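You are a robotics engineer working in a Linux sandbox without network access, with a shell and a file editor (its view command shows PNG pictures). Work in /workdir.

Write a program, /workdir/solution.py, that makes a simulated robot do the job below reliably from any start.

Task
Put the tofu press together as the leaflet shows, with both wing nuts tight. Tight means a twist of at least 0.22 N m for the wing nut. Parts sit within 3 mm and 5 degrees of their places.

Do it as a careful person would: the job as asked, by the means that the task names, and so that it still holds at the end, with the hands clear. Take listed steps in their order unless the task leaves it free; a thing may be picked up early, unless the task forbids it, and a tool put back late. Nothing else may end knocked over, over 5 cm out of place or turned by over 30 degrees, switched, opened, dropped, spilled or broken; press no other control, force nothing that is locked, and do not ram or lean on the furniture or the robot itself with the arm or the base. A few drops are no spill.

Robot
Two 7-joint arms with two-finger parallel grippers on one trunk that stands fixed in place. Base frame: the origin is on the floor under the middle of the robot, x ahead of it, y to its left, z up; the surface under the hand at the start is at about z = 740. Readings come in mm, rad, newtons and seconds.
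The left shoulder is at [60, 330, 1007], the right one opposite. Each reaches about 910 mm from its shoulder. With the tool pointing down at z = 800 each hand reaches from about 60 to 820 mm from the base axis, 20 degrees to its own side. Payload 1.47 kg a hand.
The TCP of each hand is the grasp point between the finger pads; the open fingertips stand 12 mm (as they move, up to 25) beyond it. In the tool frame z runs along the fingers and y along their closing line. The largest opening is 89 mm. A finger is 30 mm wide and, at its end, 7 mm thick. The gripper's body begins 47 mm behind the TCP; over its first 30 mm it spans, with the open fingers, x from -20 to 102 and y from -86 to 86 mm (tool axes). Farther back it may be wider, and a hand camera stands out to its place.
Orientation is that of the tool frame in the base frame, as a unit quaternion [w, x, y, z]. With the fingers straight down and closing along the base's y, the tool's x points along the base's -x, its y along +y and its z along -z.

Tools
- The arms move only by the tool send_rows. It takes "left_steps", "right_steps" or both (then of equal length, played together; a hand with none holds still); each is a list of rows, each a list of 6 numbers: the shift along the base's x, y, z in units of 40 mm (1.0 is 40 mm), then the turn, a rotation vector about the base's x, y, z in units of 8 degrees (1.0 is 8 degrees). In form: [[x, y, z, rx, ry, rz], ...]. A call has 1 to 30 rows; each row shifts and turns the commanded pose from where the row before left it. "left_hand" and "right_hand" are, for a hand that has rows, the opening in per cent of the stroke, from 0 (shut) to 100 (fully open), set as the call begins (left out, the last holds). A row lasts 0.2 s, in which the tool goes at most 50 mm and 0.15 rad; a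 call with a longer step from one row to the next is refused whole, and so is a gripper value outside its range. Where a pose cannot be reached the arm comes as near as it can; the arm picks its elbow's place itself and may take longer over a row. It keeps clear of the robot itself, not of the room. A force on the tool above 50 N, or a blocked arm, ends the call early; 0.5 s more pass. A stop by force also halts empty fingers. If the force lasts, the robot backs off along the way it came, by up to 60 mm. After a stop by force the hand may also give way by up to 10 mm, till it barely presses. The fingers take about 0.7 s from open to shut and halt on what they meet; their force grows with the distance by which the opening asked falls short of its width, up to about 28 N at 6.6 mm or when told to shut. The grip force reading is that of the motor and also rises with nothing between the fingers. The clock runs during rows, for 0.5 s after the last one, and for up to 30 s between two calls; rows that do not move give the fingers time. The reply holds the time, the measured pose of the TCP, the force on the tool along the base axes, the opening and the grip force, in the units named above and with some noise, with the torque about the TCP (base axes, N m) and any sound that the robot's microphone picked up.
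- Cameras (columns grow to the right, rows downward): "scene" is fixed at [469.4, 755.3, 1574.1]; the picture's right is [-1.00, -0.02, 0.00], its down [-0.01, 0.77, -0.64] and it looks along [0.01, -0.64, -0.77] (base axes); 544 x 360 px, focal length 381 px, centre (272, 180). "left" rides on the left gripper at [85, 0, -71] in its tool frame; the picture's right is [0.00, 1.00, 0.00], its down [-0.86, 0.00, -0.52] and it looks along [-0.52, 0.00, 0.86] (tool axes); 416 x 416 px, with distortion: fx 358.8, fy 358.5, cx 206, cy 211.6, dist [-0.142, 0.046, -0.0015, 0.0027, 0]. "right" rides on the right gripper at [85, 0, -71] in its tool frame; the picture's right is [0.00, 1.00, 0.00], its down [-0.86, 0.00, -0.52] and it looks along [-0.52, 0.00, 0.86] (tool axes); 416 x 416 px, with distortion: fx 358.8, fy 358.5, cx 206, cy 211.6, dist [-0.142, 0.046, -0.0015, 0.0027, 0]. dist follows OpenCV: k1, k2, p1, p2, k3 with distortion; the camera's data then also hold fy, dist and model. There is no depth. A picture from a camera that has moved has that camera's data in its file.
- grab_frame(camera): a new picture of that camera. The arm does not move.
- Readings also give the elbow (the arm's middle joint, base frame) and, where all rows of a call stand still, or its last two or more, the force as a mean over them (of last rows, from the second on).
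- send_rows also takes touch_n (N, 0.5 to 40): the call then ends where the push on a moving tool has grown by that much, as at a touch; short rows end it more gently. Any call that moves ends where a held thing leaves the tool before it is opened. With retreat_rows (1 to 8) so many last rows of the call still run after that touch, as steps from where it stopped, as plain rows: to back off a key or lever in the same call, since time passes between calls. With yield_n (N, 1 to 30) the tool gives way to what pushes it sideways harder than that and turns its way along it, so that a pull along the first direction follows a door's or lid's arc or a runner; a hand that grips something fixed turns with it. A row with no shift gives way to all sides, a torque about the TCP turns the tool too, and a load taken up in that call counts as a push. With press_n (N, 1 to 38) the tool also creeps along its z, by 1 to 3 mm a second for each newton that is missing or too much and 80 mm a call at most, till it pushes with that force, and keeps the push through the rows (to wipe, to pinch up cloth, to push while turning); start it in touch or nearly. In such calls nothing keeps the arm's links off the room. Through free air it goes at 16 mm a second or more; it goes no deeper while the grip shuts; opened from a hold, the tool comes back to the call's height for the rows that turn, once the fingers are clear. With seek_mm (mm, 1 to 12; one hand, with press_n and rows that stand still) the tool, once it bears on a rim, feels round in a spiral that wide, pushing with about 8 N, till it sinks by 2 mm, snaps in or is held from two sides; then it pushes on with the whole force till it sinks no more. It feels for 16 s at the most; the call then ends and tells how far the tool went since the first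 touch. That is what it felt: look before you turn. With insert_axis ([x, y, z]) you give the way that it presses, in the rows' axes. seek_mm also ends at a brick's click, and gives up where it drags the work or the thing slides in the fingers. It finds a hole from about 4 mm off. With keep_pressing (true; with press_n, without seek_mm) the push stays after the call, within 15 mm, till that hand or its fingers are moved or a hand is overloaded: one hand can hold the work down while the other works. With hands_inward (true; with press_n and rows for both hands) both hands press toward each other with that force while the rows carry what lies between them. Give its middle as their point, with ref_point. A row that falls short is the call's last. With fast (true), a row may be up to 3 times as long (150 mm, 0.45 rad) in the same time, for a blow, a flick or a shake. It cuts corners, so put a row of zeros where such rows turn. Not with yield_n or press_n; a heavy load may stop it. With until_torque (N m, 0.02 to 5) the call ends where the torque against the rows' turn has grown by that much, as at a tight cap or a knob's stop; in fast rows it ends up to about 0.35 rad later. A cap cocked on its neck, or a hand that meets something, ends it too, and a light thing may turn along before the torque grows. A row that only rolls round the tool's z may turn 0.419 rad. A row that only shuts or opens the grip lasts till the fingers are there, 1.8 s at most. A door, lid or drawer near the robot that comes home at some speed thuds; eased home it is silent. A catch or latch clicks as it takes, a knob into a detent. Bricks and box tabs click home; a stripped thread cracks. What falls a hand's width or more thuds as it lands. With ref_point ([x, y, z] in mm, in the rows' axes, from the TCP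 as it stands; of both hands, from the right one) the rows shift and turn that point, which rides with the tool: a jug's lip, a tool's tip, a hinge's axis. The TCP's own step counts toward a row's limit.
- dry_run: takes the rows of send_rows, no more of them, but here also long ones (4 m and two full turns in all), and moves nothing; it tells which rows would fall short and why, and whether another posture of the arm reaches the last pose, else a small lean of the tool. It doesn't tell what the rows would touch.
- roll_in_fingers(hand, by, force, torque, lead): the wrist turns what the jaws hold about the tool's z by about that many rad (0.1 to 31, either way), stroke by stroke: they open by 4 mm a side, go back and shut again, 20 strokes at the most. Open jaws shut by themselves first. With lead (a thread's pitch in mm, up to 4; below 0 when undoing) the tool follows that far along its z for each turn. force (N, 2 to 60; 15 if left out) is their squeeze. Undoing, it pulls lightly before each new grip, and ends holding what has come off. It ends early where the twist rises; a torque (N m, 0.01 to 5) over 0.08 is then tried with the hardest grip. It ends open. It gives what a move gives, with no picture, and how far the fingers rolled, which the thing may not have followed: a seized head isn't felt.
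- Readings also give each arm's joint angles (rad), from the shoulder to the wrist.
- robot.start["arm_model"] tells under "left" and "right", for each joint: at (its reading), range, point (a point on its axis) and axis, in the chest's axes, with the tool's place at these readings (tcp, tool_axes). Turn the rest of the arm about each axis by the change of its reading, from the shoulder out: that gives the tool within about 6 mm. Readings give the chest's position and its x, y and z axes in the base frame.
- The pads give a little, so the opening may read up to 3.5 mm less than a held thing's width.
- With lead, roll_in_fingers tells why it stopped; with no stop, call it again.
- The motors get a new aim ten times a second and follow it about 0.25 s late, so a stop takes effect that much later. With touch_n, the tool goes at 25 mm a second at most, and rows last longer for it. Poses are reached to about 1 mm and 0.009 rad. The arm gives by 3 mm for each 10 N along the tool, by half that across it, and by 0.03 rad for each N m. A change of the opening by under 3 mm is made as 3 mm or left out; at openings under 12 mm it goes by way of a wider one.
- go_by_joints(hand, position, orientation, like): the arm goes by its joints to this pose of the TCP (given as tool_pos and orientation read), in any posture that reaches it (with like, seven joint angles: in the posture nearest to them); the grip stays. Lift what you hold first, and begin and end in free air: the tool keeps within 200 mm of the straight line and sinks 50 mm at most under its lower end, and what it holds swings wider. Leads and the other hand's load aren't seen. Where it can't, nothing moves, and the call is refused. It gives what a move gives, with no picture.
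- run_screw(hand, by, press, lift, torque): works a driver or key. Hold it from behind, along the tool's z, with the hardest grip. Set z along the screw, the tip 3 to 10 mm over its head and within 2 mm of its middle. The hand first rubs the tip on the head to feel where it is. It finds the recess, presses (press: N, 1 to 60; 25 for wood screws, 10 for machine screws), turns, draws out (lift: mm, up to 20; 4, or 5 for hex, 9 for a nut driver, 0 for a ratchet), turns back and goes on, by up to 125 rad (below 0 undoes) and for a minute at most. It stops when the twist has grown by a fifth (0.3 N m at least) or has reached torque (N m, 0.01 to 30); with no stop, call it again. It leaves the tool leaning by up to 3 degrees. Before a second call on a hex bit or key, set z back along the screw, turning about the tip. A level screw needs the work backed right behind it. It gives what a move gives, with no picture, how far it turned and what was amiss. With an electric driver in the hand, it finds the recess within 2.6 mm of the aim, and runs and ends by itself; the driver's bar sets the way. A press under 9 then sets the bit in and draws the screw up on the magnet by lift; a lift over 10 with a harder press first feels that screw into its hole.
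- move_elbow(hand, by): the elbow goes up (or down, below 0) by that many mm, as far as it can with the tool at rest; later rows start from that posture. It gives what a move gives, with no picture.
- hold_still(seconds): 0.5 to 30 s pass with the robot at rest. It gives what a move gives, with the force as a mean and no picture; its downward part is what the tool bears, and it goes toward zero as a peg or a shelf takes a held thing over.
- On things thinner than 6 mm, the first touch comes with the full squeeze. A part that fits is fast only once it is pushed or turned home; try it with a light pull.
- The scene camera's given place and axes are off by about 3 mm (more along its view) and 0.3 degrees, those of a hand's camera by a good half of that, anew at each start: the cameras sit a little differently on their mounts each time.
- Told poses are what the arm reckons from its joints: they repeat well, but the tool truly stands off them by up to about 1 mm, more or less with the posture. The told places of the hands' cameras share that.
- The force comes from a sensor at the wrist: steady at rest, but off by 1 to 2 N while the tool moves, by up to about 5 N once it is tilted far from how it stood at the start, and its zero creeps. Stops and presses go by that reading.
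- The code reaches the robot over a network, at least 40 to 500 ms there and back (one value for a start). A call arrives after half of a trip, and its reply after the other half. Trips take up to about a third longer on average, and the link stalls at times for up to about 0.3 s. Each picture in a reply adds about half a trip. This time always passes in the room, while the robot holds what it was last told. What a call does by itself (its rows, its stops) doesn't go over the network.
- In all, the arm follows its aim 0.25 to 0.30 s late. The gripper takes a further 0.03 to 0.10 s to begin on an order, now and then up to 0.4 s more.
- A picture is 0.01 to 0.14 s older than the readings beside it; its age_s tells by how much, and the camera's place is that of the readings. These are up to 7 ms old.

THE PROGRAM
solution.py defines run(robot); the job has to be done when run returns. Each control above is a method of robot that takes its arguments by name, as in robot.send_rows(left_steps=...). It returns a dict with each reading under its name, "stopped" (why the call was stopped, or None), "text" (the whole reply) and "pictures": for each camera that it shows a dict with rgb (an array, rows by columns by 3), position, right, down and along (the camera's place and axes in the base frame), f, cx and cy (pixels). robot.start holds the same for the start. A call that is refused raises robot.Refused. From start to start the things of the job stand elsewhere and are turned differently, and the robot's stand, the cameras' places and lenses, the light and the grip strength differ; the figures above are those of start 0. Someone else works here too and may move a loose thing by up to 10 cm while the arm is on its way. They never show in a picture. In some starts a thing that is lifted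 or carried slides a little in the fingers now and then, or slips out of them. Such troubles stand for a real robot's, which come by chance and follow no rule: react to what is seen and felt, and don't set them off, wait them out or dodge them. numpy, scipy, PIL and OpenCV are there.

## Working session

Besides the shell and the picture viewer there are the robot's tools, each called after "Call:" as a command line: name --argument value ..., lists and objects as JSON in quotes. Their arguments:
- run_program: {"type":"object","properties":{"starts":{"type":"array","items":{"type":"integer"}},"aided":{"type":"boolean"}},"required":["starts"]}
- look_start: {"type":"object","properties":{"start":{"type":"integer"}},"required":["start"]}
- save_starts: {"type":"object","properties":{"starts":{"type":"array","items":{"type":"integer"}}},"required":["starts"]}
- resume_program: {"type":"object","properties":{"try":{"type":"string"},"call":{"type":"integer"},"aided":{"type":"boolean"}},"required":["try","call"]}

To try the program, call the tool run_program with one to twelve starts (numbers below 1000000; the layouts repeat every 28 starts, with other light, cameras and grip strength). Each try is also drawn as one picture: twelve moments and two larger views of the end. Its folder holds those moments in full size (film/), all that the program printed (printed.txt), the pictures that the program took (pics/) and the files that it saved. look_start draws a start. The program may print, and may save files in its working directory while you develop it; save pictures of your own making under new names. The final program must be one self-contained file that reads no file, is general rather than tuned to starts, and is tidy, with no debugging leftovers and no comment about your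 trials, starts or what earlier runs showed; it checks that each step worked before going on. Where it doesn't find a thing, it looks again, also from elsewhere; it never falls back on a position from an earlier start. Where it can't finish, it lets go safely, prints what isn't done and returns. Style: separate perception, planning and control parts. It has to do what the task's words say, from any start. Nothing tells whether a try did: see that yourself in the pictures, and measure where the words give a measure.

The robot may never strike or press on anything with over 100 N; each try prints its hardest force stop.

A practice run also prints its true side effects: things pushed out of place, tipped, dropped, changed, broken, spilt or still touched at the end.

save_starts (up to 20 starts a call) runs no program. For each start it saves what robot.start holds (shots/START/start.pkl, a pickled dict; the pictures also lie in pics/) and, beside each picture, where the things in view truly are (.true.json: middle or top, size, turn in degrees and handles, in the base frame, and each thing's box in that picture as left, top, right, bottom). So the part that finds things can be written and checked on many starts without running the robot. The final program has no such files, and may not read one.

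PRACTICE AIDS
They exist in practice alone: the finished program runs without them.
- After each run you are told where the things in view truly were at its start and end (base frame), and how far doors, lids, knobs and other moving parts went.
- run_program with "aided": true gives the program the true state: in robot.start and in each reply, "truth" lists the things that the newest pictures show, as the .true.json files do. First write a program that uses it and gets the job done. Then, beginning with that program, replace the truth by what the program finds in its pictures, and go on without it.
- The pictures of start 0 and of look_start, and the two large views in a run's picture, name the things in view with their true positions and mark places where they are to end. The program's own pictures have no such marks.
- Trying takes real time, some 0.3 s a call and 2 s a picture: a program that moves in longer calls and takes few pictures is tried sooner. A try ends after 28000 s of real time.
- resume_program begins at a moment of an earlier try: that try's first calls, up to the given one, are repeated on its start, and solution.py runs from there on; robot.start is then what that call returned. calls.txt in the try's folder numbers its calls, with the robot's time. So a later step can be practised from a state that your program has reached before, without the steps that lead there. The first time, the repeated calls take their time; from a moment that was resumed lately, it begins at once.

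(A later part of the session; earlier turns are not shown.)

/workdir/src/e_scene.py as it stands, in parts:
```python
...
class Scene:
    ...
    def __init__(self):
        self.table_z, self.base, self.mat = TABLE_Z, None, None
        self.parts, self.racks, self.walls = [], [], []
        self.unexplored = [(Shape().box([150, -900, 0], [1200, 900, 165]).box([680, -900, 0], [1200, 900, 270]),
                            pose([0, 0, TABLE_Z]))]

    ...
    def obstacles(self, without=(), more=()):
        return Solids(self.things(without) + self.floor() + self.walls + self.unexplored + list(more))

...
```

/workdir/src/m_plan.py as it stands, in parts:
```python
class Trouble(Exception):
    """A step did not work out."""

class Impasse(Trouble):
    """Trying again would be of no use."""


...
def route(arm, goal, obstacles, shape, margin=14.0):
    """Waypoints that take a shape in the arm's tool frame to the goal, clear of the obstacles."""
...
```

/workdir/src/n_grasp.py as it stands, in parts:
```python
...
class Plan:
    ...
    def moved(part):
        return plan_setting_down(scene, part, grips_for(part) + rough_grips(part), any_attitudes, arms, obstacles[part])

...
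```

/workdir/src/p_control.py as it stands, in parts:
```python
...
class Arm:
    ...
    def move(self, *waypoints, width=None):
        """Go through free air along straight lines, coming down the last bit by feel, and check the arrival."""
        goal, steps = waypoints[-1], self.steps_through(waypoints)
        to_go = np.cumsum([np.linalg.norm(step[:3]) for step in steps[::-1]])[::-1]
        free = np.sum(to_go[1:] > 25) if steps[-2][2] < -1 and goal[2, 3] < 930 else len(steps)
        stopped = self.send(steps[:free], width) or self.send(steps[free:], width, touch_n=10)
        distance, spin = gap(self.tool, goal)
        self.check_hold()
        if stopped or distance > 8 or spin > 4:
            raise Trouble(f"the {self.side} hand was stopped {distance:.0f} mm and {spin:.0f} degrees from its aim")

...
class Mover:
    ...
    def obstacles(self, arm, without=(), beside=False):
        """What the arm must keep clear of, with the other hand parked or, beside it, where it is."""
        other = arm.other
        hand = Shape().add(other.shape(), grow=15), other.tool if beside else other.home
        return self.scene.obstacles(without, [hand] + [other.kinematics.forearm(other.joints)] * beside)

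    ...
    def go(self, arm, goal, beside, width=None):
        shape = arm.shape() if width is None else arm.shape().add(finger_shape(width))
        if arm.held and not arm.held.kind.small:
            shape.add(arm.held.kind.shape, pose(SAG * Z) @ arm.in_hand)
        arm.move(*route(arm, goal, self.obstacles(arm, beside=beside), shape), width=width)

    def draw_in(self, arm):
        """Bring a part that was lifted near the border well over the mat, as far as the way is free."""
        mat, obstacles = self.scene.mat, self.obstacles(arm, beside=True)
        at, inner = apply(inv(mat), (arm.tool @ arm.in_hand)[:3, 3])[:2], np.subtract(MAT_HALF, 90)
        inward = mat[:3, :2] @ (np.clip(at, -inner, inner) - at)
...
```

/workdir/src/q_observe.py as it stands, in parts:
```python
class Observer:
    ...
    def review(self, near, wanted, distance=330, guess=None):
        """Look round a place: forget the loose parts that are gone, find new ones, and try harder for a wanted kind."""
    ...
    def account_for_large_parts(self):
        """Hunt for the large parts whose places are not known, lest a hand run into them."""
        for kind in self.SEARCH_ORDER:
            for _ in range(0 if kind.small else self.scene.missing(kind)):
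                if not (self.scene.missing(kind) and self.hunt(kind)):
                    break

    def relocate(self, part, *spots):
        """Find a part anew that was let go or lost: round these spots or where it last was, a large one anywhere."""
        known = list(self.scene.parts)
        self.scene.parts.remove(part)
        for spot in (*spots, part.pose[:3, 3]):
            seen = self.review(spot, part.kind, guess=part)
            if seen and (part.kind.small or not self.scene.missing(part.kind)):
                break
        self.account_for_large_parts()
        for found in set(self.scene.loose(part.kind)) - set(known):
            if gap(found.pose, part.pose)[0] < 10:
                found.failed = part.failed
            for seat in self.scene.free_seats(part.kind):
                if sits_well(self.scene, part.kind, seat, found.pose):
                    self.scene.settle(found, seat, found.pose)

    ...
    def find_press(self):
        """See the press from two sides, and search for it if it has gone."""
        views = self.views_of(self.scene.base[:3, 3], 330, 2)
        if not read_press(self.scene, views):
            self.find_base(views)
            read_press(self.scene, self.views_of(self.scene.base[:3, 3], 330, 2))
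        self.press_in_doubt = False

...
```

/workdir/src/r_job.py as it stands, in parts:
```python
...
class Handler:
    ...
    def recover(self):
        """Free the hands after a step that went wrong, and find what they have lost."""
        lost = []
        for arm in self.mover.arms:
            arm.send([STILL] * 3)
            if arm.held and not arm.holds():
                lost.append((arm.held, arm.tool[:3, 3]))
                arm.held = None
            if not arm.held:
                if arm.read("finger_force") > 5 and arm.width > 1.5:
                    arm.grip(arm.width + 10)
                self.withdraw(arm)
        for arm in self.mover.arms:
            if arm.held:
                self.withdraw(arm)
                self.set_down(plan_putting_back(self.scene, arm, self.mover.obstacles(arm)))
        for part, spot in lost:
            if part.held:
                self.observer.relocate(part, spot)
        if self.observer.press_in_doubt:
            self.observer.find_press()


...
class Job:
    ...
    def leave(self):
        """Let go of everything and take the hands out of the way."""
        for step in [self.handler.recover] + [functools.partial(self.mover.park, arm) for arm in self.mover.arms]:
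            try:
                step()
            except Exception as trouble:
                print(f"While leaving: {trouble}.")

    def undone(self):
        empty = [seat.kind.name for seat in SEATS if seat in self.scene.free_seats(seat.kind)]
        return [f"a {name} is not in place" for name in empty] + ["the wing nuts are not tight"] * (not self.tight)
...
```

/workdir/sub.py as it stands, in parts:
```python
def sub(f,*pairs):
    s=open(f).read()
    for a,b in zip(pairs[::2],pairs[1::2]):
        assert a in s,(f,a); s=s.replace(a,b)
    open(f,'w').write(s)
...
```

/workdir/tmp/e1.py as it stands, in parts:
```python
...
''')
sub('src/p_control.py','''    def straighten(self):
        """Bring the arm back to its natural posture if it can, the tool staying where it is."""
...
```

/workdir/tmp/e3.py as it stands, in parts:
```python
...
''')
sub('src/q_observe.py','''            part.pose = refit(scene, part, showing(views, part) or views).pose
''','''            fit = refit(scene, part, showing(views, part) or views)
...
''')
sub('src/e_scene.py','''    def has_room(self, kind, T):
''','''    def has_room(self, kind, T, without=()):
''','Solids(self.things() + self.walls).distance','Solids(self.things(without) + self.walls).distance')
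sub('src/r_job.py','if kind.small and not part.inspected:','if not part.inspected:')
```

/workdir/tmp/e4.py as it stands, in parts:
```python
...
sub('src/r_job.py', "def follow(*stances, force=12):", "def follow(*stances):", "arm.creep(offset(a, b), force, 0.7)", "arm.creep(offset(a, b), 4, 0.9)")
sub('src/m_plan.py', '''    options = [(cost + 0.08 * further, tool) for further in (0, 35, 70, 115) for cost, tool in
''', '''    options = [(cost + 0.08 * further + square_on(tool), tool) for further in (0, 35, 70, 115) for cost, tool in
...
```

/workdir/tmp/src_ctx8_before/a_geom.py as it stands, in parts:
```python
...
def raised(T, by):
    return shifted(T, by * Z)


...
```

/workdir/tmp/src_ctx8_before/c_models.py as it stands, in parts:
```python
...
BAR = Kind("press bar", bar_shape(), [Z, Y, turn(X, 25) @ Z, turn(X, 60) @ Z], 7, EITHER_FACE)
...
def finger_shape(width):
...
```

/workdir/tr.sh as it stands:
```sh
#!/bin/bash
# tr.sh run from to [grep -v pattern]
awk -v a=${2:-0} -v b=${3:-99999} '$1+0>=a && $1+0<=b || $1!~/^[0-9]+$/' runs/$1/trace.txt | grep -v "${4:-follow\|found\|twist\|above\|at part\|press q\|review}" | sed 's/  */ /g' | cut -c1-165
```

```bash
cd /workdir && cat src/n_grasp.py
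```

```text
class Grip:
    """A way to pinch a part: the tool's pose in the part's frame, at first and once the pads have squared it."""

    def __init__(self, hold, width, cost, skew=0, seats=True, firm=True, grounded=False):
        self.hold, self.width, self.cost, self.skew = hold, width, cost, skew
        self.seats, self.firm, self.grounded = seats, firm, grounded
        pivot = pose((fingertip(width) - 10) * Z)
        self.first = hold @ pivot @ pose(R=turn(X, skew)) @ inv(pivot) if skew else hold


def pinches(axis, width, points, depths, sides=(0,), tilts=range(0, 360, 15), skews=(0,), cost=0.0, seats=True):
    """Grips that close along an axis on a point, which lies some depth up the pads and aside of their middle."""
    grips, ahead = [], -Z if abs(axis[2]) < 0.5 else Y
    for tilt, y in itertools.product(tilts, (axis, -axis)):
        z = turn(axis, tilt) @ ahead
        R = np.array([np.cross(y, z), y, z]).T
        for (point, extra), depth, side, skew in itertools.product(points.items(), depths, sides, skews):
            hold = pose(point - R @ [side, 0, fingertip(width) - depth], R)
            total = cost + extra + 3 * depths.index(depth) + 0.5 * abs(side) + (8 + 1.5 * abs(skew)) * bool(skew)
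            grips.append(Grip(hold, width, total, skew, seats))
    return grips


def both_ways(costs):
    """Points along a part's x, to either side of its middle, with their costs."""
    return {(k * x, y, z): cost for (x, y, z), cost in costs.items() for k in (-1, 1)}


def bar_grips():
    points = both_ways({(55, 0, 0): 0, (25, 0, 0): 2, (75, 0, 0): 4, (92, 0, 0): 8})
    grips = pinches(Y, 30, points, (6, 3), (0, 7, -7), skews=(0, 5, -5, 10, -10))
    for grip in grips:
        sees_a_hole = abs(apply(grip.hold, [85, 0, -71])[0]) > ROD_X + 5
        grip.cost += 0 if sees_a_hole else 25
    edges = both_ways({(x, y, 0): 0.07 * x for x in (0, 40, 85, 115) for y in (8, -8)})
    return grips + pinches(Z, 18, edges, (6, 3, 0), skews=(0, 12, -12), cost=5, seats=False)


def wall_grips(points, depths, length, height):
    """By the upper edge; to pick up a wall that has fallen, also across it or by whatever edge stands out."""
    places = (0, 20, length / 2 - 18, length / 2 - 8) if length < 150 else (0, 39, 60, 88)
    rim = {(x, 0, z): 0.08 * x for x in places for z in (height / 2 - 8, 0, 8 - height / 2) if z or x == places[-1]}
    return (pinches(Y, 10, both_ways(points), depths, skews=(0, 4, -4, 8, -8))
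            + pinches(Z, height, both_ways({(x, 0, 0): 0.08 * x for x in places}), (3.5, 1, -1.5), (0, 8, -8),
                      skews=(0, 10, -10), cost=5, seats=False)
            + pinches(Y, 10, both_ways(rim), (10, 4), skews=(0, 15, -15), cost=12, seats=False))


MIDDLE = {(0, 0, 0): 0}
GRIPS = {
    PLATE: pinches(Y, 58, both_ways({(0, 0, 0): 0, (25, 0, 0): 4}), (3, 2), (0, 8, -8, 12, -12))
    + pinches(Y, 58, both_ways({(25, 0, 0): 0, (55, 0, 0): 4, (72, 0, 0): 8}), (3, 0), skews=(0, 10, -10), seats=False),
    LONG_WALL: wall_grips({(0, 0, 22): 0, (39, 0, 22): 4}, (15, 9), 200, 68),
    SHORT_WALL: wall_grips({(0, 0, 18): 0, (8, 0, 18): 2, (14, 0, 18): 4}, (11, 7, 3), 114, 52),
    LID: pinches(Y, 20, {(0, 0, 27): 0}, (9, 5), (0, 7, -7)) + pinches(X, 35, {(0, 0, 27): 3}, (9, 5), (0, 7, -7))
    + pinches(Y, 58, {(0, 0, -31): 8}, (4,), seats=False) + pinches(X, 66, {(0, 0, -31): 8}, (4,), seats=False),
    BAR: bar_grips(),
    WASHER: [grip for yaw in range(0, 180, 15)
             for grip in pinches(turn(Z, yaw) @ X, 24.5, MIDDLE, (3, 5, 2), (0, 5, -5, 9, -9, 12, -12), range(0, 360, 18))]
    + pinches(Z, 8, MIDDLE, (-2, -5), (0, 6, -6, 10, -10), cost=5, seats=False),
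    NUT: pinches(Y, 15.5, {(0, 0, -5): 0}, (4,), tilts=(0,))
    + pinches(X, 42, {(0, 0, 6): 0}, (5, 4, 3), (0, 3, -3, 6, -6, 9, -9), range(0, 360, 10), seats=False)
    + pinches(Y, 15.5, {(0, 0, -5): 6}, (5, 3), (0, 6, -6), seats=False)
    + pinches(Z, 22, {(0, 0, 0): 10}, (5, 3), (0, 4, -4), seats=False),
}
SELF_RIGHTING = {NUT: 30, WASHER: 45, BAR: 40, LID: 18, PLATE: 20}   # the lean from which a part falls into place
STAND_OFF, SET_DOWN_RISES = 55.0, (26,)
WINDING = 115.0   # how far a wrist rolls either way without the elbow having to give
MEETING = np.array([450.0, 0.0, 920.0])   # about where both hands reach well
BY_THE_HUB = pose((fingertip(15.5) - 6) * Z, turn(Z, -8) @ DOWN)   # the tool in the frame of a nut that it turns


def rough_grips(part):
    """Pinches from above on whatever a small part offers as it lies; it may turn in them."""
    if not part.kind.small:
        return []
    grips, points = [], apply(part.pose, part.kind.shape.edge)
    for yaw, pitch, side, depth in itertools.product(range(0, 360, 15), (0, 20, -20), (0, 6, -6, 11, -11),
                                                     (8, 5, 2, -2)):
        frame = pose(part.pose[:3, 3], yawed(yaw, pitch)) @ pose([side, 0, depth])
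        local = apply(inv(frame), points)
        local = local[(np.abs(local[:, 0]) < 13) & (local[:, 2] < -1.5)]
        if len(local) > 0.15 * len(points):
            low, high = local[:, 1].min(), local[:, 1].max()
            ends = [local[np.abs(local[:, 1] - y) < 0.7][:, ::2] for y in (low, high)]
            askew = np.degrees(np.arctan2(np.linalg.norm(ends[0][:, None] - ends[1], axis=2).min(), high - low))
            margin = min(np.minimum(15 - np.abs(end[:, 0]), -end[:, 1]).max() for end in ends)
            tool = frame @ pose([0, (low + high) / 2, -fingertip(high - low)])
            cost = 10 + 0.4 * askew + 3 * max(0, 5 - margin) + 0.3 * abs(side) + 0.5 * (8 - depth)
            grips.append(Grip(inv(part.pose) @ tool, 2 * np.ceil((high - low) / 2), cost, seats=False, firm=False))
    return grips


def tip_grips(part):
    """Pinches from above on both wing tips of a nut on its side, with the fingertips down on the ground."""
    if part.kind is not NUT or abs(part.pose[2, 2]) > 0.55 or abs(part.pose[2, 0]) > 0.4:
        return []
    across, grips = unit(part.pose[:3, 0] * [1, 1, 0.1]), []
    tips, ground = apply(part.pose, 7 * Z)[:2], apply(part.pose, NUT.shape.edge)[:, 2].min()
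    for y, lean, side, height in itertools.product((across, -across), (0, 5, -5), (0, 4, -4, 8, -8), (1.2, 2.0, 2.8)):
        z = turn(y, lean) @ unit(np.cross(y, np.cross(y, Z)))
        R = np.array([np.cross(y, z), y, z]).T
        tool = pose(np.r_[tips, ground + height + 0.27 * abs(lean)] - R @ [side, 0, fingertip(41)], R)
        grips.append(Grip(inv(part.pose) @ tool, 41, height + 0.5 * abs(side) + 2 * abs(lean), seats=False, grounded=True))
    return grips


def grips_for(part):
    """The firm grips on a part as it lies; on a nut whose wings are near the ground, not the shallow ones."""
    tips = tip_grips(part)
    return tips + [grip for grip in GRIPS[part.kind] if not (tips and grip.width > 40)]


class Plan:
    """Which arm takes a part how (from the other's hand, if there is a giver), and where it brings it from how far above."""

    def __init__(self, cost, arm, grip, opening, giver=None):
        self.cost, self.arm, self.grip, self.opening, self.giver = cost, arm, grip, opening, giver
        self.goal = self.rise = self.seat = None

    def leading_to(self, goal, cost, rise=None):
        plan = copy.copy(self)
        plan.goal, plan.cost, plan.rise = goal, cost, rise
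        return plan


def lean_cost(tools):
    lean = np.degrees(np.arccos(np.clip(-tools[..., 2, 2], -1, 1)))
    return np.where(lean < 68, 0.14 * lean + 0.3 * np.maximum(lean - 40, 0), np.inf)


def tightness(obstacles, tools, widths, moves, least=2.4):
    """The cost of little room for the hand at tool poses and after some moves; below it 2 mm less will do."""
    room = np.zeros(len(tools))
    for width in np.unique(widths):
        i = np.flatnonzero(widths == width)
        room[i] = 8.0
        for move in moves:
            i = i[room[i] >= least]
            if len(i):
                room[i] = np.minimum(room[i], obstacles.clearance(hand_shape(width), pose(2 * Z) @ move(tools[i]), 8.0))
    return np.where(room >= least, 1.2 * (8 - room) + 20 * np.maximum(2.4 - room, 0), np.inf)


def drawn_back(*distances):
    return [lambda tools, d=d: backed(tools, d) for d in distances]


def lifted(*heights):
    return [lambda tools, h=h: pose(h * Z) @ tools for h in heights]


def cheapest(costs, count):
    order = np.argsort(costs)[:count]
    return order[np.isfinite(costs[order])]


def pick_plans(part, grips, arms, obstacles):
    """The ways in which the arms can take a part as it lies, the best first."""
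    tools = part.pose @ np.array([grip.first for grip in grips])
    costs = np.array([grip.cost for grip in grips]) + lean_cost(tools)
    costs[~np.any([arm.kinematics.may_reach(tools) for arm in arms], 0)] = np.inf
    order = cheapest(costs, 3000)
    grips, tools, costs = [grips[i] for i in order], tools[order], costs[order]
    widths, itself = np.array([grip.width for grip in grips]), Solids([(part.kind.shape, part.pose)])
    best, openings = np.full(len(grips), np.inf), widths.copy()
    for spare, extra in ((14, 0), (8, 3)):
        wide = np.minimum(widths + spare, STROKE)
        cost = extra + tightness(obstacles[None], tools, wide, drawn_back(0, 15, 35, STAND_OFF), 1.2)
        cost += tightness(itself, pose(-2 * Z) @ tools, wide, drawn_back(0)) * 0.01
        openings, best = np.where(cost < best, wide, openings), np.minimum(cost, best)
    costs = costs + best + 0.01 * tightness(obstacles[None], tools, widths + 1, drawn_back(0) + lifted(12), 1.2)
    plans = []
    for arm in arms:
        order = cheapest(np.where(arm.kinematics.may_reach(tools), costs, np.inf), 700)
        if len(order):
            ends = backed(tools[order], STAND_OFF)
            effort = np.max([strain(arm.kinematics, T, obstacles[arm])
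                             for T in (tools[order], ends, pose(20 * Z) @ tools[order])], 0)
            effort[obstacles[arm].clearance(body_shape(), ends, 5.0) < 4] = np.inf
            plans += [Plan(costs[i] + e + part.blame(arm, grips[i]), arm, grips[i], openings[i])
                      for i, e in zip(order, effort) if np.isfinite(e)]
    return sorted(plans, key=lambda plan: plan.cost)


def best_plan(picks, goals_of, obstacles, rises):
    """The cheapest pick together with a goal, from goals_of(grip), at which the hand can let go."""
    best, pairs = None, []
    for n, pick in enumerate(picks):
        if best is None or pick.cost < best.cost:
            pairs += [(pick, goal, extra) for goal, extra in goals_of(pick.grip)]
        if len(pairs) < 300 and n + 1 < len(picks):
            continue
        for arm in dict.fromkeys(pick.arm for pick, _, _ in pairs):
            mine = [pair for pair in pairs if pair[0].arm is arm]
            tools = np.array([goal @ pick.grip.hold for pick, goal, _ in mine])
            costs = np.array([pick.cost + extra for pick, _, extra in mine]) + lean_cost(tools)
            widths = np.array([pick.grip.width + 10 for pick, _, _ in mine])
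            i = np.flatnonzero((costs < (best.cost if best else np.inf)) & arm.kinematics.may_reach(tools))
            room = tightness(obstacles[arm], tools[i], widths[i], drawn_back(0, 20, 45) + lifted(10, 25, rises[0]))
            i, room = i[np.isfinite(room)], room[np.isfinite(room)]
            if len(i):
                low, *high = (strain(arm.kinematics, pose(h * Z) @ tools[i], obstacles[arm]) for h in (0, *rises))
                totals = costs[i] + room + np.maximum(low, high) + 5 * np.arange(len(rises))[:, None]
                level, k = np.unravel_index(np.argmin(totals), totals.shape)
                if totals[level, k] < (best.cost if best else np.inf):
                    pick, goal, _ = mine[i[k]]
                    best = pick.leading_to(goal, totals[level, k], rises[level])
        pairs = []
    return best


def meeting_attitude(giver, second, yaw=0, tilt=0):
    """A part's pose, round the origin, at which two hands that hold it both come from above and from their own sides."""
    a, b = giver.grip.hold[:3, 2], second.hold[:3, 2]
    across, down, inward = unit(a - b), unit(a + b), -np.sign(giver.arm.home[1, 3]) * Y
    R = np.array([np.cross(inward, -Z), inward, -Z]).T @ np.array([np.cross(across, down), across, down])
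    return pose(R=turn(Z, yaw) @ turn(X, tilt) @ R) @ pose(-(giver.grip.hold + second.hold)[:3, 3] / 2)


def meeting_strain(giver, taker, seconds, poses, obstacles):
    """How awkward it is for both arms to hold a part at these poses, the taker by these holds."""
    return sum(np.maximum(*(strain(arm.kinematics, backed(tools, back), obstacles) for back in (0, STAND_OFF)))
               for arm, tools in ((giver.arm, poses @ giver.grip.hold), (taker, poses @ seconds)))


def passing_plans(part, arms, obstacles):
    """The ways in which a hand can get a part, by a grip that seats it, from the other hand; the best first."""
    square = [grip for grip in GRIPS[part.kind] if not grip.skew]
    seconds = [grip for grip in square if grip.seats and abs(grip.hold[2, 2]) > 0.7 and np.isfinite(
        min(lean_cost(pose(R=S) @ grip.hold) for S in part.kind.symmetry))]
    seconds = sorted(seconds, key=lambda grip: grip.cost - 5 * abs(grip.hold[2, 2]))[:120]
    holds, widths = np.array([grip.hold for grip in seconds]), np.array([grip.width + 14 for grip in seconds])
    picks, plans = pick_plans(part, square, arms, obstacles), []
    for giving, taker in (arms, arms[::-1]):
        pairs = []
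        for giver in [pick for pick in picks if pick.arm is giving][:40]:
            hand = Solids([(hand_shape(giver.grip.width + 10), backed(giver.grip.hold, back)) for back in (0, 45)])
            apart = np.degrees(np.arccos(np.clip(holds[:, :3, 2] @ giver.grip.hold[:3, 2], -1, 1)))
            room = np.where((apart > 50) & (apart < 135), 0.05 * np.abs(apart - 90), np.inf)
            for i in np.flatnonzero(np.isfinite(room)):
                clear = hand.clearance(hand_shape(widths[i]), [holds[i], backed(holds[i], 40)], 25.0).min()
                if clear > 6:
                    pairs.append((giver.cost + seconds[i].cost + room[i] + 0.6 * (25 - clear), giver, i))
        for i in {pair[2] for pair in pairs}:
            options = sorted((pair for pair in pairs if pair[2] == i), key=lambda pair: pair[0])[:4]
            for cost, giver, _ in options:
                poses = np.array([shifted(meeting_attitude(giver, seconds[i], yaw), MEETING) for yaw in (0, 30, -30)])
                cost += meeting_strain(giver, taker, holds[i], poses, Solids([])).min()
                if np.isfinite(cost):
                    plans.append(Plan(cost + part.blame(taker, seconds[i]), taker, seconds[i], widths[i], giver))
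    return sorted(plans, key=lambda plan: plan.cost)


def plan_meeting(scene, part, plan, obstacles):
    """Complete a plan with the place where the hands meet: low, and rather not over the press."""
    giver, second = plan.giver, plan.grip.hold
    poses = np.array([shifted(meeting_attitude(giver, plan.grip, yaw, tilt), MEETING + shift)
                      for yaw in (0, 30, -30) for tilt in (0, 20, -20)
                      for shift in itertools.product((-80, 0, 80), (-180, -90, 0, 90, 180), (-70, -20, 40))])
    costs = meeting_strain(giver, plan.arm, second, poses, obstacles) + 0.04 * (poses[:, 2, 3] - scene.table_z)
    costs += 0.05 * np.maximum(0, 230 - np.linalg.norm(poses[:, :2, 3] - scene.base[:2, 3], axis=1))
    both = Shape().add(part.kind.shape).add(hand_shape(giver.opening), giver.grip.hold)
    for back in (0, STAND_OFF):
        both.add(hand_shape(plan.opening), backed(second, back))
    for i in cheapest(costs, len(costs)):
        if obstacles.clearance(both, [poses[i]])[0] > 25:
            plan.giver = giver.leading_to(poses[i], costs[i])
            return plan
    return None


def plan_seating(scene, part, picks, obstacles):
    """The best of some picks that puts a part on a free seat; a washer may slide down the last bit by itself."""
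    kind, seats = part.kind, scene.free_seats(part.kind)
    goals = [(raised(scene.base @ seat.pose, above) @ pose(R=turn(Z, yaw) @ S), above * (kind is WASHER))
             for seat in seats for yaw in (range(0, 360, 20) if kind.small else (0,))
             for S in kind.symmetry[::2 if kind.small else 1] for above in {WASHER: (0, 7), NUT: (7,)}.get(kind, (0,))]
    plan = best_plan(picks, lambda grip: [(T, cost) for T, cost in goals if T[2] @ grip.hold[:, 2] < -0.37], obstacles,
                     (seats[0].entry + 45, seats[0].entry + 22))
    if plan:
        plan.seat = min(seats, key=lambda seat: gap(scene.base @ seat.pose, plan.goal)[0])
        plan.goal = pose((scene.base @ plan.seat.pose)[:3, 3], plan.goal[:3, :3])
        if kind is NUT:
            winding = plan.arm.kinematics.winding([plan.goal @ plan.grip.hold])[0]
            plan.goal = plan.goal @ pose(R=turn(Z, winding + WINDING - 20))
    return plan


def plan_turning(nut, arms, obstacles):
    """The arm that turns a nut best, and its pose on the nut with room for a long stroke."""
    tools, options = np.array([nut @ pose(R=turn(Z, yaw)) @ BY_THE_HUB for yaw in (0, 180)]), []
    for arm in arms:
        windings = arm.kinematics.winding(tools)
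        k = np.argmin(np.abs(windings + 40))
        halfway = tools[k] @ pose(R=turn(Z, -windings[k]))
        options.append((strain(arm.kinematics, [halfway, backed(halfway, 25)], obstacles).max(), arm, tools[k]))
    cost, arm, tool = min(options, key=lambda option: option[0])
    if not np.isfinite(cost):
        raise Trouble("no hand can reach the wing nut")
    return arm, tool


def stretch(arm, kind, spots):
    """The cost of an arm's reaching out to these spots; for a nut the hand cannot lean to get further."""
    far = np.linalg.norm(spots - arm.kinematics.shoulder[:2], axis=-1)
    return 0.2 * np.maximum(far - 600, 0) + 1.5 * np.maximum(far - (625 if kind is NUT else 730), 0)


def free_places(scene, part, arms):
    """Level poses on the mat where a part has room round it and is handy for its seat, each with a cost."""
    kind, obstacles = part.kind, Solids(scene.things([part]) + scene.walls)
    seats = [(scene.base @ seat.pose)[:2, 3] for seat in scene.free_seats(kind)]
    grid = itertools.product(np.arange(-390, 391, 30), np.arange(-135, 136, 15))
    spots = apply(scene.mat, [(x, y, -kind.corners[:, 2].min()) for x, y in grid])
    poses = np.array([pose(p, turn(Z, yaw)) for p in spots for yaw in ((0,) if kind.small else range(0, 180, 30))])
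    reach = np.abs(kind.corners).max(0)
    if kind.small:
        reach[:2] = kind.radius
    footprint = Shape().box(-reach, reach)
    corners = (inv(scene.mat) @ poses)[:, :2] @ np.c_[footprint.corners()[0], np.ones(8)].T
    border = (MAT_HALF - np.abs(corners).max(2)).min(1)
    poses, border = poses[border > 0], border[border > 0]
    low, high = (obstacles.clearance(footprint, pose(height * Z) @ poses, 70.0) for height in (0, 70))
    room = np.minimum(low + 30 * kind.small, high)
    costs = np.where(low < 12, np.inf, 0.45 * (70 - room)) + 0.05 * np.maximum(np.abs(poses[:, 0, 3] - 490) - 70, 0)
    costs += (0.06 if kind.small else 0.01) * np.linalg.norm(poses[:, :3, 3] - part.pose[:3, 3], axis=1)
    if kind.small:
        low_way = np.linspace(part.pose[:3, 3], poses[:, :3, 3], 12) + 60 * Z
        costs += 0.6 * np.maximum(60 - border, 0) + 15 * (obstacles.distance(low_way).min(0) < 30)
    costs += np.min([stretch(arm, kind, poses[:, :2, 3]) + stretch(arm, kind, seat)
                     for arm in arms for seat in seats], 0)
    if part.pose[2, 2] > 0.97:
        costs += 60 * (np.linalg.norm(poses[:, :2, 3] - part.pose[:2, 3], axis=1) < 70)
    best = best_apart(poses[:, :3, 3], poses[:, :3, :3], -costs, 70, 20, 8 if kind.small else 12)
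    turns = range(0, 360, 30) if kind.small else (0, 180)
    return [(poses[i] @ pose(R=turn(Z, yaw)), costs[i]) for i in best if np.isfinite(costs[i]) for yaw in turns]


@functools.lru_cache(None)
def hand_corners(width):
    return np.vstack([hand_shape(width + spare).corners().reshape(-1, 3) for spare in (0, 10)])


def lowest_pose(kind, grip, attitude):
    """A part in this attitude over a free place, as low as it and the hand can go; and how far it then falls."""
    rest = -(kind.corners @ attitude[2]).min()
    height = max(rest, 1.0 - apply(pose(R=attitude) @ grip.hold, hand_corners(grip.width))[:, 2].min())
    return pose((height + kind.corners[:, 2].min()) * Z, attitude), height - rest


def upright_attitudes(part, grip):
    """Attitudes from which a part falls upright, leaning so as to bring the hand more above it; with costs."""
    for S in part.kind.symmetry[::2]:
        fingers = S @ grip.hold[:3, 2]
        for lean in np.linspace(0, SELF_RIGHTING.get(part.kind, 0), 4):
            if lean == 0 or lean < angle(fingers, -Z):
                yield turn(np.cross(fingers, -Z) + 1e-9 * X, lean) @ S, 0.25 * lean


def any_attitudes(part, grip):
    """Attitudes in which to leave a part, with costs: upright, else on a side, else as it is."""
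    R = part.pose[:3, :3]
    up = R[:, np.argmax(np.abs(R[2]))]
    lying = [(swing(up * np.sign(up[2]), Z) @ R, 25), (R, 75)]
    if part.kind is NUT:
        lying[:1] = [(turn(X, k * tilt), cost) for k in (-1, 1) for tilt, cost in ((85, 25), (135, 38))]
    return list(upright_attitudes(part, grip)) + [(turn(Z, -heading(A)) @ A, cost) for A, cost in lying]


def resting_goals(scene, part, attitudes, arms):
    """A function that gives for a grip the poses, with costs, in which it can set a part down in the open."""
    places = free_places(scene, part, arms)

    @functools.lru_cache(None)
    def goals_of(grip):
        options = []
        for attitude, cost in attitudes(part, grip):
            T, fall = lowest_pose(part.kind, grip, attitude)
            lean = lean_cost(T @ grip.hold)
            if fall < 5 and np.isfinite(lean):
                options.append((cost + 2 * fall + lean, cost + 2 * fall, T))
        if not options:
            return []
        _, cost, T = min(options, key=lambda option: option[0])
        wings_to_robot = [part.kind is NUT and (place @ T)[0, 2] < -0.55 for place, _ in places]
        return [(place @ T, cost + extra + 10 * awkward) for (place, extra), awkward in zip(places, wings_to_robot)]

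    return goals_of


def plan_setting_down(scene, part, grips, attitudes, arms, obstacles):
    """How to take a part with one of these grips and set it down in the open in one of these attitudes."""
    goals_of = resting_goals(scene, part, attitudes, arms)
    grips = [grip for grip in grips if np.isfinite(lean_cost(part.pose @ grip.first)) and goals_of(grip)]
    picks = sorted(pick_plans(part, grips, arms, obstacles) if grips else [],
                   key=lambda pick: pick.cost + min(cost for _, cost in goals_of(pick.grip)))
    return best_plan(picks[:120], goals_of, obstacles, SET_DOWN_RISES)


def plan_putting_back(scene, arm, obstacles):
    """Where an arm can set down what it holds."""
    part, grip = arm.held, Grip(inv(arm.in_hand), round(arm.held_width), 0)
    goals_of = resting_goals(scene, part, any_attitudes, [arm])
    plan = best_plan([Plan(0, arm, grip, None)], goals_of, {arm: obstacles}, SET_DOWN_RISES)
    if not plan:
        raise Trouble(f"there is no place for the {part.kind.name}")
    return plan


def plan_next(scene, kind, arms, obstacles_without):
    """The next part of a kind to take, and where to: to its seat, else to stand upright, else into the open."""
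    obstacles = {part: obstacles_without(part) for part in scene.loose(kind)}

    def straight(part):
        picks = pick_plans(part, [grip for grip in GRIPS[kind] if grip.seats], arms, obstacles[part])
        return plan_seating(scene, part, picks, obstacles[part])

    def righted(part):
        return plan_setting_down(scene, part, grips_for(part), upright_attitudes, arms, obstacles[part])

    def passed(part):
        picks = passing_plans(part, arms, obstacles[part])
        plan = (plan_seating(scene, part, picks, obstacles[part])
                or best_plan(picks, resting_goals(scene, part, upright_attitudes, arms), obstacles[part],
                             SET_DOWN_RISES))
        return plan and plan_meeting(scene, part, plan, obstacles[part][None])

    def moved(part):
        return plan_setting_down(scene, part, grips_for(part) + rough_grips(part), any_attitudes, arms, obstacles[part])

    def options(planner, parts):
        return [(plan, part) for part in parts for plan in [planner(part)] if plan]

    found = options(straight, obstacles)
    if all(plan.cost > 50 for plan, _ in found):
        found += options(righted, [part for part in obstacles if not found or abs(part.pose[2, 2]) < 0.97])
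    if all(plan.cost > 60 for plan, _ in found) and not kind.small:
        found += options(passed, [part for part in obstacles if part.pose[2, 2] < 0.9])
    found = found or options(moved, obstacles)
    if not found:
        raise Trouble(f"there is no way to take the {kind.name}")
    return min(found, key=lambda option: option[0].cost + 15 * (option[0].seat is None))
```

```bash
cd /workdir && cp -r src tmp/src_ctx9_before && python - <<'E'
from sub import *
sub('src/m_plan.py','''class Impasse(Trouble):''','''class Bump(Trouble):
    """A hand has met something on a way that seemed free."""


class Impasse(Trouble):''')
sub('src/e_scene.py','self.parts, self.racks, self.walls = [], [], []','self.parts, self.racks, self.walls, self.bumps = [], [], [], []',
 'self.walls + self.unexplored + list(more))','self.walls + self.unexplored + self.bumps + list(more))')
sub('src/p_control.py','''            raise Trouble(f"the {self.side} hand was stopped {distance:.0f} mm and {spin:.0f} degrees from its aim")''',
'''            failure = Bump if stopped else Trouble
            raise failure(f"the {self.side} hand came to rest {distance:.0f} mm and {spin:.0f} degrees from its aim")''',
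'''        arm.move(*route(arm, goal, self.obstacles(arm, beside=beside), shape), width=width)
''','''        try:
            arm.move(*route(arm, goal, self.obstacles(arm, beside=beside), shape), width=width)
        except Bump:
            self.scene.bumps.append((finger_shape(arm.width), raised(arm.tool, -10)))
            raise
''')
sub('src/q_observe.py','''    def relocate(self, part, *spots):''','''    def account_for_bumps(self):
        """See what the hands have run into, and whether it has moved."""
        bumps, self.scene.bumps = self.scene.bumps, []
        if bumps and not self.scene.unexplored:
            self.press_in_doubt = True
            self.review(bumps[-1][1][:3, 3], BAR)
            self.account_for_large_parts()

    def relocate(self, part, *spots):''')
sub('src/r_job.py','''        if self.observer.press_in_doubt:
            self.observer.find_press()
''','''        self.observer.account_for_bumps()
        if self.observer.press_in_doubt:
            self.observer.find_press()
''',
'''        for step in [self.handler.recover] + [functools.partial(self.mover.park, arm) for arm in self.mover.arms]:
            try:
                step()
            except Exception as trouble:
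                print(f"While leaving: {trouble}.")
''','''        for step in [self.handler.recover] + [functools.partial(self.mover.park, arm) for arm in self.mover.arms]:
            for _ in range(3):
                try:
                    step()
                    break
                except Exception as trouble:
                    print(f"While leaving: {trouble}.")
''')
E
python build.py dev
```

```text
2733 lines
```

Call:
run_program --starts '[118,125,188]'

```text
start 118: the program ran to its end; ended at 1540 s after 693 calls; force stops 0; side effects: none; picture: runs/033_start118/film.png
truly, at the start (base frame, mm): drain plate middle [455.0, 345.0, 765.0], turned -90.0 degrees; long wall middle [545.0, 345.0, 788.0], turned -90.0 degrees; long wall middle [625.0, 345.0, 788.0], turned -90.0 degrees; short wall middle [475.0, -195.0, 780.0], turned -90.0 degrees; short wall middle [550.0, -195.0, 780.0], turned -90.0 degrees; short wall middle [625.0, -195.0, 780.0], turned -90.0 degrees; pressing lid middle [363.0, -72.0, 791.0], turned -123.0 degrees; pressing lid middle [627.0, -324.0, 791.0], turned -101.0 degrees; press bar middle [674.0, 173.0, 758.0], turned 85.0 degrees; nylon washer middle [327.0, 91.0, 744.0], turned -138.0 degrees; nylon washer middle [362.0, -297.0, 758.0], turned -73.0 degrees; wing nut middle [443.0, -352.0, 762.0], turned 64.0 degrees; wing nut middle [405.0, -250.0, 765.0], turned -90.0 degrees; tofu press leaflet middle [823.0, -226.0, 873.0], turned -87.0 degrees; press base middle [500.0, 50.0, 823.0], turned -90.0 degrees; tofu press board middle [500.0, 50.0, 753.0], turned -90.0 degrees
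truly, at the end (base frame, mm): drain plate middle [502.0, 49.0, 780.0], turned -90.0 degrees; long wall middle [466.0, 50.0, 802.0], turned 90.0 degrees; long wall middle [536.0, 50.0, 802.0], turned 90.0 degrees; short wall middle [501.0, 49.0, 810.0], turned 0.0 degrees; short wall middle [502.0, -28.0, 810.0], turned 180.0 degrees; short wall middle [501.0, 128.0, 810.0], turned 0.0 degrees; pressing lid middle [502.0, 88.0, 821.0], turned -90.0 degrees; pressing lid middle [502.0, 10.0, 821.0], turned -90.0 degrees; press bar middle [502.0, 49.0, 867.0], turned -90.0 degrees; nylon washer middle [502.0, -76.0, 880.0], turned -109.0 degrees; nylon washer middle [501.0, 174.0, 880.0], turned -25.0 degrees; wing nut middle [500.0, 174.0, 895.0], turned -145.0 degrees; wing nut middle [502.0, -76.0, 895.0], turned 108.0 degrees
The press is together and tight.

start 125: the program ran to its end; ended at 1468 s after 698 calls; force stops 0; side effects: none; picture: runs/033_start125/film.png
truly, at the start (base frame, mm): drain plate middle [505.0, 345.0, 765.0], turned -90.0 degrees; long wall middle [595.0, 345.0, 788.0], turned -90.0 degrees; long wall middle [675.0, 345.0, 788.0], turned -90.0 degrees; short wall middle [525.0, -195.0, 780.0], turned -90.0 degrees; short wall middle [600.0, -195.0, 780.0], turned -90.0 degrees; short wall middle [675.0, -195.0, 780.0], turned -90.0 degrees; pressing lid middle [531.0, -302.0, 791.0], turned -95.0 degrees; pressing lid middle [664.0, -354.0, 791.0], turned 119.0 degrees; press bar middle [668.0, 32.0, 763.0], turned -84.0 degrees; nylon washer middle [401.0, -71.0, 758.0], turned -126.0 degrees; nylon washer middle [427.0, 177.0, 758.0], turned -98.0 degrees; wing nut middle [382.0, -145.0, 751.0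], turned 45.0 degrees; wing nut middle [455.0, -250.0, 765.0], turned -90.0 degrees; press base middle [550.0, 50.0, 823.0], turned -90.0 degrees; tofu press board middle [550.0, 50.0, 753.0], turned -90.0 degrees; tofu press leaflet middle [922.0, -212.0, 873.0], turned -108.0 degrees
truly, at the end (base frame, mm): drain plate middle [551.0, 49.0, 780.0], turned -90.0 degrees; long wall middle [516.0, 49.0, 802.0], turned 90.0 degrees; long wall middle [586.0, 50.0, 802.0], turned 90.0 degrees; short wall middle [551.0, 49.0, 810.0], turned 0.0 degrees; short wall middle [551.0, 128.0, 810.0], turned -180.0 degrees; short wall middle [552.0, -28.0, 810.0], turned -180.0 degrees; pressing lid middle [551.0, 10.0, 821.0], turned -90.0 degrees; pressing lid middle [550.0, 88.0, 821.0], turned -90.0 degrees; press bar middle [551.0, 49.0, 867.0], turned 90.0 degrees; nylon washer middle [551.0, -75.0, 880.0], turned -131.0 degrees; nylon washer middle [550.0, 174.0, 880.0], turned -68.0 degrees; wing nut middle [550.0, 174.0, 895.0], turned 140.0 degrees; wing nut middle [552.0, -76.0, 895.0], turned 160.0 degrees
Trying again: the wing nut has slipped out.
The press is together and tight.

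start 188: the program ran to its end; ended at 1368 s after 649 calls; force stops 0; side effects: none; picture: runs/033_start188/film.png
truly, at the start (base frame, mm): drain plate middle [605.0, 295.0, 765.0], turned -90.0 degrees; long wall middle [695.0, 295.0, 788.0], turned -90.0 degrees; long wall middle [775.0, 295.0, 788.0], turned -90.0 degrees; short wall middle [625.0, -245.0, 780.0], turned -90.0 degrees; short wall middle [700.0, -245.0, 780.0], turned -90.0 degrees; short wall middle [775.0, -245.0, 780.0], turned -90.0 degrees; pressing lid middle [522.0, -389.0, 791.0], turned -85.0 degrees; pressing lid middle [773.0, -405.0, 791.0], turned -45.0 degrees; press bar middle [775.0, 0.0, 763.0], turned -90.0 degrees; nylon washer middle [476.0, 95.0, 744.0], turned -171.0 degrees; nylon washer middle [662.0, -215.0, 758.0], turned -114.0 degrees; wing nut middle [621.0, -347.0, 762.0], turned 117.0 degrees; wing nut middle [555.0, -300.0, 765.0], turned -90.0 degrees; press base middle [650.0, 0.0, 823.0], turned -90.0 degrees; tofu press board middle [650.0, 0.0, 753.0], turned -90.0 degrees
truly, at the end (base frame, mm): drain plate middle [655.0, 1.0, 780.0], turned -92.0 degrees; long wall middle [620.0, 2.0, 802.0], turned -92.0 degrees; long wall middle [690.0, 0.0, 802.0], turned -92.0 degrees; short wall middle [655.0, 1.0, 810.0], turned -2.0 degrees; short wall middle [657.0, 79.0, 810.0], turned 178.0 degrees; short wall middle [652.0, -77.0, 810.0], turned 178.0 degrees; pressing lid middle [654.0, -38.0, 821.0], turned 88.0 degrees; pressing lid middle [656.0, 39.0, 821.0], turned 89.0 degrees; press bar middle [654.0, 1.0, 867.0], turned -92.0 degrees; nylon washer middle [658.0, 125.0, 880.0], turned -176.0 degrees; nylon washer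 middle [649.0, -124.0, 880.0], turned -85.0 degrees; wing nut middle [658.0, 125.0, 895.0], turned 142.0 degrees; wing nut middle [651.0, -124.0, 895.0], turned -156.0 degrees
The press is together and tight.
```

```bash
cd /workdir; for r in 033_start118 033_start125 033_start188; do echo == $r; ./tr.sh $r 0 99999 "found\|above\|review\|twist\|push\|confirm\|at part\|press q\|held q\|gripped\|False 0 False\| end \|seated\| left [0-9-]\|wall SEAT\|torque grew\|inspect\|turned\|pulled\|strayed\|low way" | cut -c1-150; done
```

```text
== 033_start118
5 base ([497.8 47.3 776.8] 0.95 0.78 813)
31 bases [500.7 50.0 775.8] [499.8 49.8 775.2] ([1.2 0.0 2.1 -0.1 0.1 0.2] [-1.3 -0.4 -0.1 0.1 -0.0 -0.1])
31 drain plate SEAT left cost 8.6 [454.9 344.8 765.0] tilt 0.41 lean 0.41 0.05 w 58 skew 0 firm True to [500.2 49.9 779.5] 0.05
200 pressing lid SEAT left cost 1.2 [363.4 -71.9 790.7] tilt 0.07 lean 0.07 0.03 w 20 skew 0 firm True to [500.9 88.2 820.8] 0.03
228 pressing lid SEAT right cost 2.4 [627.7 -323.8 790.7] tilt 0.36 lean 0.36 0.04 w 20 skew 0 firm True to [499.7 11.0 820.7] 0.04
252 press bar SEAT left cost 30.0 [674.5 173.7 758.1] tilt 19.0 lean 14.0 0.06 w 30 skew -5 firm True to [500.6 49.8 866.5] 0.06
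287 nylon washer SEAT left cost 16.8 [362.0 -297.2 757.6] tilt 0.05 lean 0.05 0.02 w 24.5 skew 0 firm True to [499.6 174.9 879.6] 0.02
301 slid q 0.52 96 [0.6 -0.3 -0.5 0.0 3.0 -0.1]
327 nylon washer SEAT right cost 16.0 [325.9 91.2 743.4] tilt 0.07 lean 0.07 0.02 w 24.5 skew 0 firm True to [499.7 -75.2 879.3] 0.02
370 wing nut SEAT right cost 5.3 [405.7 -250.1 764.6] tilt 0.05 lean 0.05 0.02 w 15.5 skew 0 firm True to [500.8 -74.8 894.5] 0.02
444 wing nut DOWN right cost 76.4 [444.9 -349.9 761.4] tilt 90.5 lean 1.6 60.6 w 41 skew 0 firm True to [426.0 -160.1 766.7] 30.0
469 guess wing nut [424.0 -158.0 766.0] q 0.36 p 0.13 n 553
477 wing nut SEAT left cost 6.3 [421.0 -155.2 764.6] tilt 0.09 lean 0.09 0.05 w 15.5 skew 0 firm True to [500.6 174.7 894.6] 0.05
624 stroke 9.1 True 18 True (0.40 0.40 -0.50) 0.37 15.1
651 stroke 16.7 True 30 False (0.60 -0.60 -0.90) 0.15 15.1
665 stroke 1.7 True 22 True (-0.10 -0.60 -0.90) 0.34 15.1
679 stroke 12.9 True 6 True (-1.4 -1.0 0.30) 0.52 16.1
== 033_start125
5 base ([550.5 50.5 776.1] 0.86 0.76 782)
32 bases [550.3 49.9 775.5] [549.6 49.7 775.0] ([-0.5 -2.0 -0.3 -0.1 -0.0 0.0] [-1.9 -1.0 4.9 0.1 0.1 0.2])
32 drain plate SEAT left cost 9.6 [504.9 345.0 764.8] tilt 0.84 lean 0.84 0.03 w 58 skew 0 firm True to [550.0 49.8 779.3] 0.03
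209 pressing lid SEAT right cost 1.8 [531.3 -302.1 790.4] tilt 0.13 lean 0.13 0.02 w 20 skew 0 firm True to [550.8 10.9 820.6] 0.02
234 pressing lid SEAT right cost 4.2 [664.4 -354.0 790.4] tilt 0.12 lean 0.12 0.08 w 20 skew 0 firm True to [550.5 88.6 820.3] 0.08
261 press bar SEAT right cost 16.2 [668.0 31.9 762.3] tilt 0.72 lean 0.72 0.10 w 30 skew 0 firm True to [550.5 49.8 866.5] 0.10
302 nylon washer SEAT left cost 11.2 [426.4 176.5 757.3] tilt 0.03 lean 0.03 0.03 w 24.5 skew 0 firm True to [550.3 174.2 879.4] 0.03
312 slid q 0.48 93 [0.4 -0.1 0.0 0.0 2.6 -0.6]
325 nylon washer SEAT right cost 11.6 [400.4 -71.5 757.2] tilt 0.02 lean 0.02 0.04 w 24.5 skew 0 firm True to [549.7 -75.3 879.6] 0.04
338 slid q 0.46 83 [-0.4 0.1 -0.5 0.1 -6.0 0.5]
341 slid q 0.49 84 [0.1 0.2 -0.7 0.0 0.1 0.5]
365 wing nut SEAT right cost 5.4 [455.5 -250.3 764.5] tilt 0.07 lean 0.07 0.04 w 15.5 skew 0 firm True to [550.6 -75.1 894.5] 0.04
446 wing nut DOWN right cost 81.4 [382.4 -145.3 750.6] tilt 71.6 lean 0.00 41.6 w 28.0 skew 0 firm False to [445.3 -130.4 766.5] 30.0
454 TROUBLE the wing nut has slipped out
463 guess wing nut [381.0 -145.0 752.0] q 0.14 p -0.70 n 558
470 wing nut DOWN right cost 41.8 [374.7 -119.2 750.5] tilt 0.07 lean 0.07 0.00 w 42 skew 0 firm True to [445.3 -130.4 764.3] 0.00
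488 guess wing nut [445.0 -130.0 764.0] q 0.71 p 0.58 n 597
496 wing nut SEAT left cost 6.5 [444.7 -129.5 764.4] tilt 0.00 lean 0.00 0.16 w 15.5 skew 0 firm True to [551.2 174.9 894.3] 0.16
669 stroke 58.2 True 28 True (-0.30 -0.30 -2.0) 0.37 15.1
684 stroke 12.5 True 12 True (-0.80 0.60 1.1) 0.39 15.1
== 033_start188
3 base ([651.6 0.1 775.3] 0.86 0.79 977)
29 bases [651.0 0.8 775.4] [650.8 -0.7 776.1] ([-1.4 1.7 0.5 0.1 -0.1 0.1] [1.7 -2.7 -1.3 -0.1 -0.0 -0.1])
29 drain plate SEAT left cost 7.6 [605.6 294.0 765.6] tilt 1.9 lean 1.9 0.03 w 58 skew 0 firm True to [650.9 0.1 779.7] 0.03
195 pressing lid SEAT right cost 5.1 [523.1 -388.3 790.8] tilt 0.07 lean 0.07 0.06 w 20 skew 0 firm True to [651.3 -37.7 820.7] 0.06
220 pressing lid SEAT right cost 11.0 [773.8 -404.2 791.0] tilt 0.23 lean 15.2 14.9 w 20 skew 0 firm True to [651.0 40.1 820.4] 0.08
247 press bar SEAT left cost 46.8 [775.8 0.2 763.0] tilt 0.56 lean 16.0 15.1 w 30 skew -5 firm True to [651.0 1.3 866.6] 0.07
289 nylon washer SEAT left cost 15.6 [476.4 96.1 743.8] tilt 0.03 lean 0.03 0.05 w 24.5 skew 0 firm True to [651.0 124.5 880.2] 0.05
315 nylon washer SEAT right cost 16.3 [662.9 -214.5 757.7] tilt 0.09 lean 0.09 0.03 w 24.5 skew 0 firm True to [650.8 -125.5 880.0] 0.03
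352 wing nut SEAT right cost 6.7 [555.9 -299.3 764.7] tilt 0.04 lean 0.04 0.06 w 15.5 skew 0 firm True to [651.0 -124.4 894.9] 0.06
435 wing nut DOWN right cost 105.7 [620.6 -344.8 761.4] tilt 90.4 lean 1.6 60.4 w 41 skew 0 firm True to [576.2 298.7 767.0] 30.0
462 guess wing nut [573.0 298.0 767.0] q 0.30 p 0.03 n 582
470 wing nut SEAT left cost 6.6 [570.0 295.1 765.0] tilt 0.05 lean 0.05 0.08 w 15.5 skew 0 firm True to [651.2 126.4 894.4] 0.08
609 stroke 10.0 True 30 False (-0.90 -0.20 0.30) 0.25 15.2
620 stroke 1.1 True 16 True (0.80 -0.70 -0.40) 0.32 15.2
635 stroke 11.0 True 2 True (-0.70 0.60 0.20) 0.42 15.2
```

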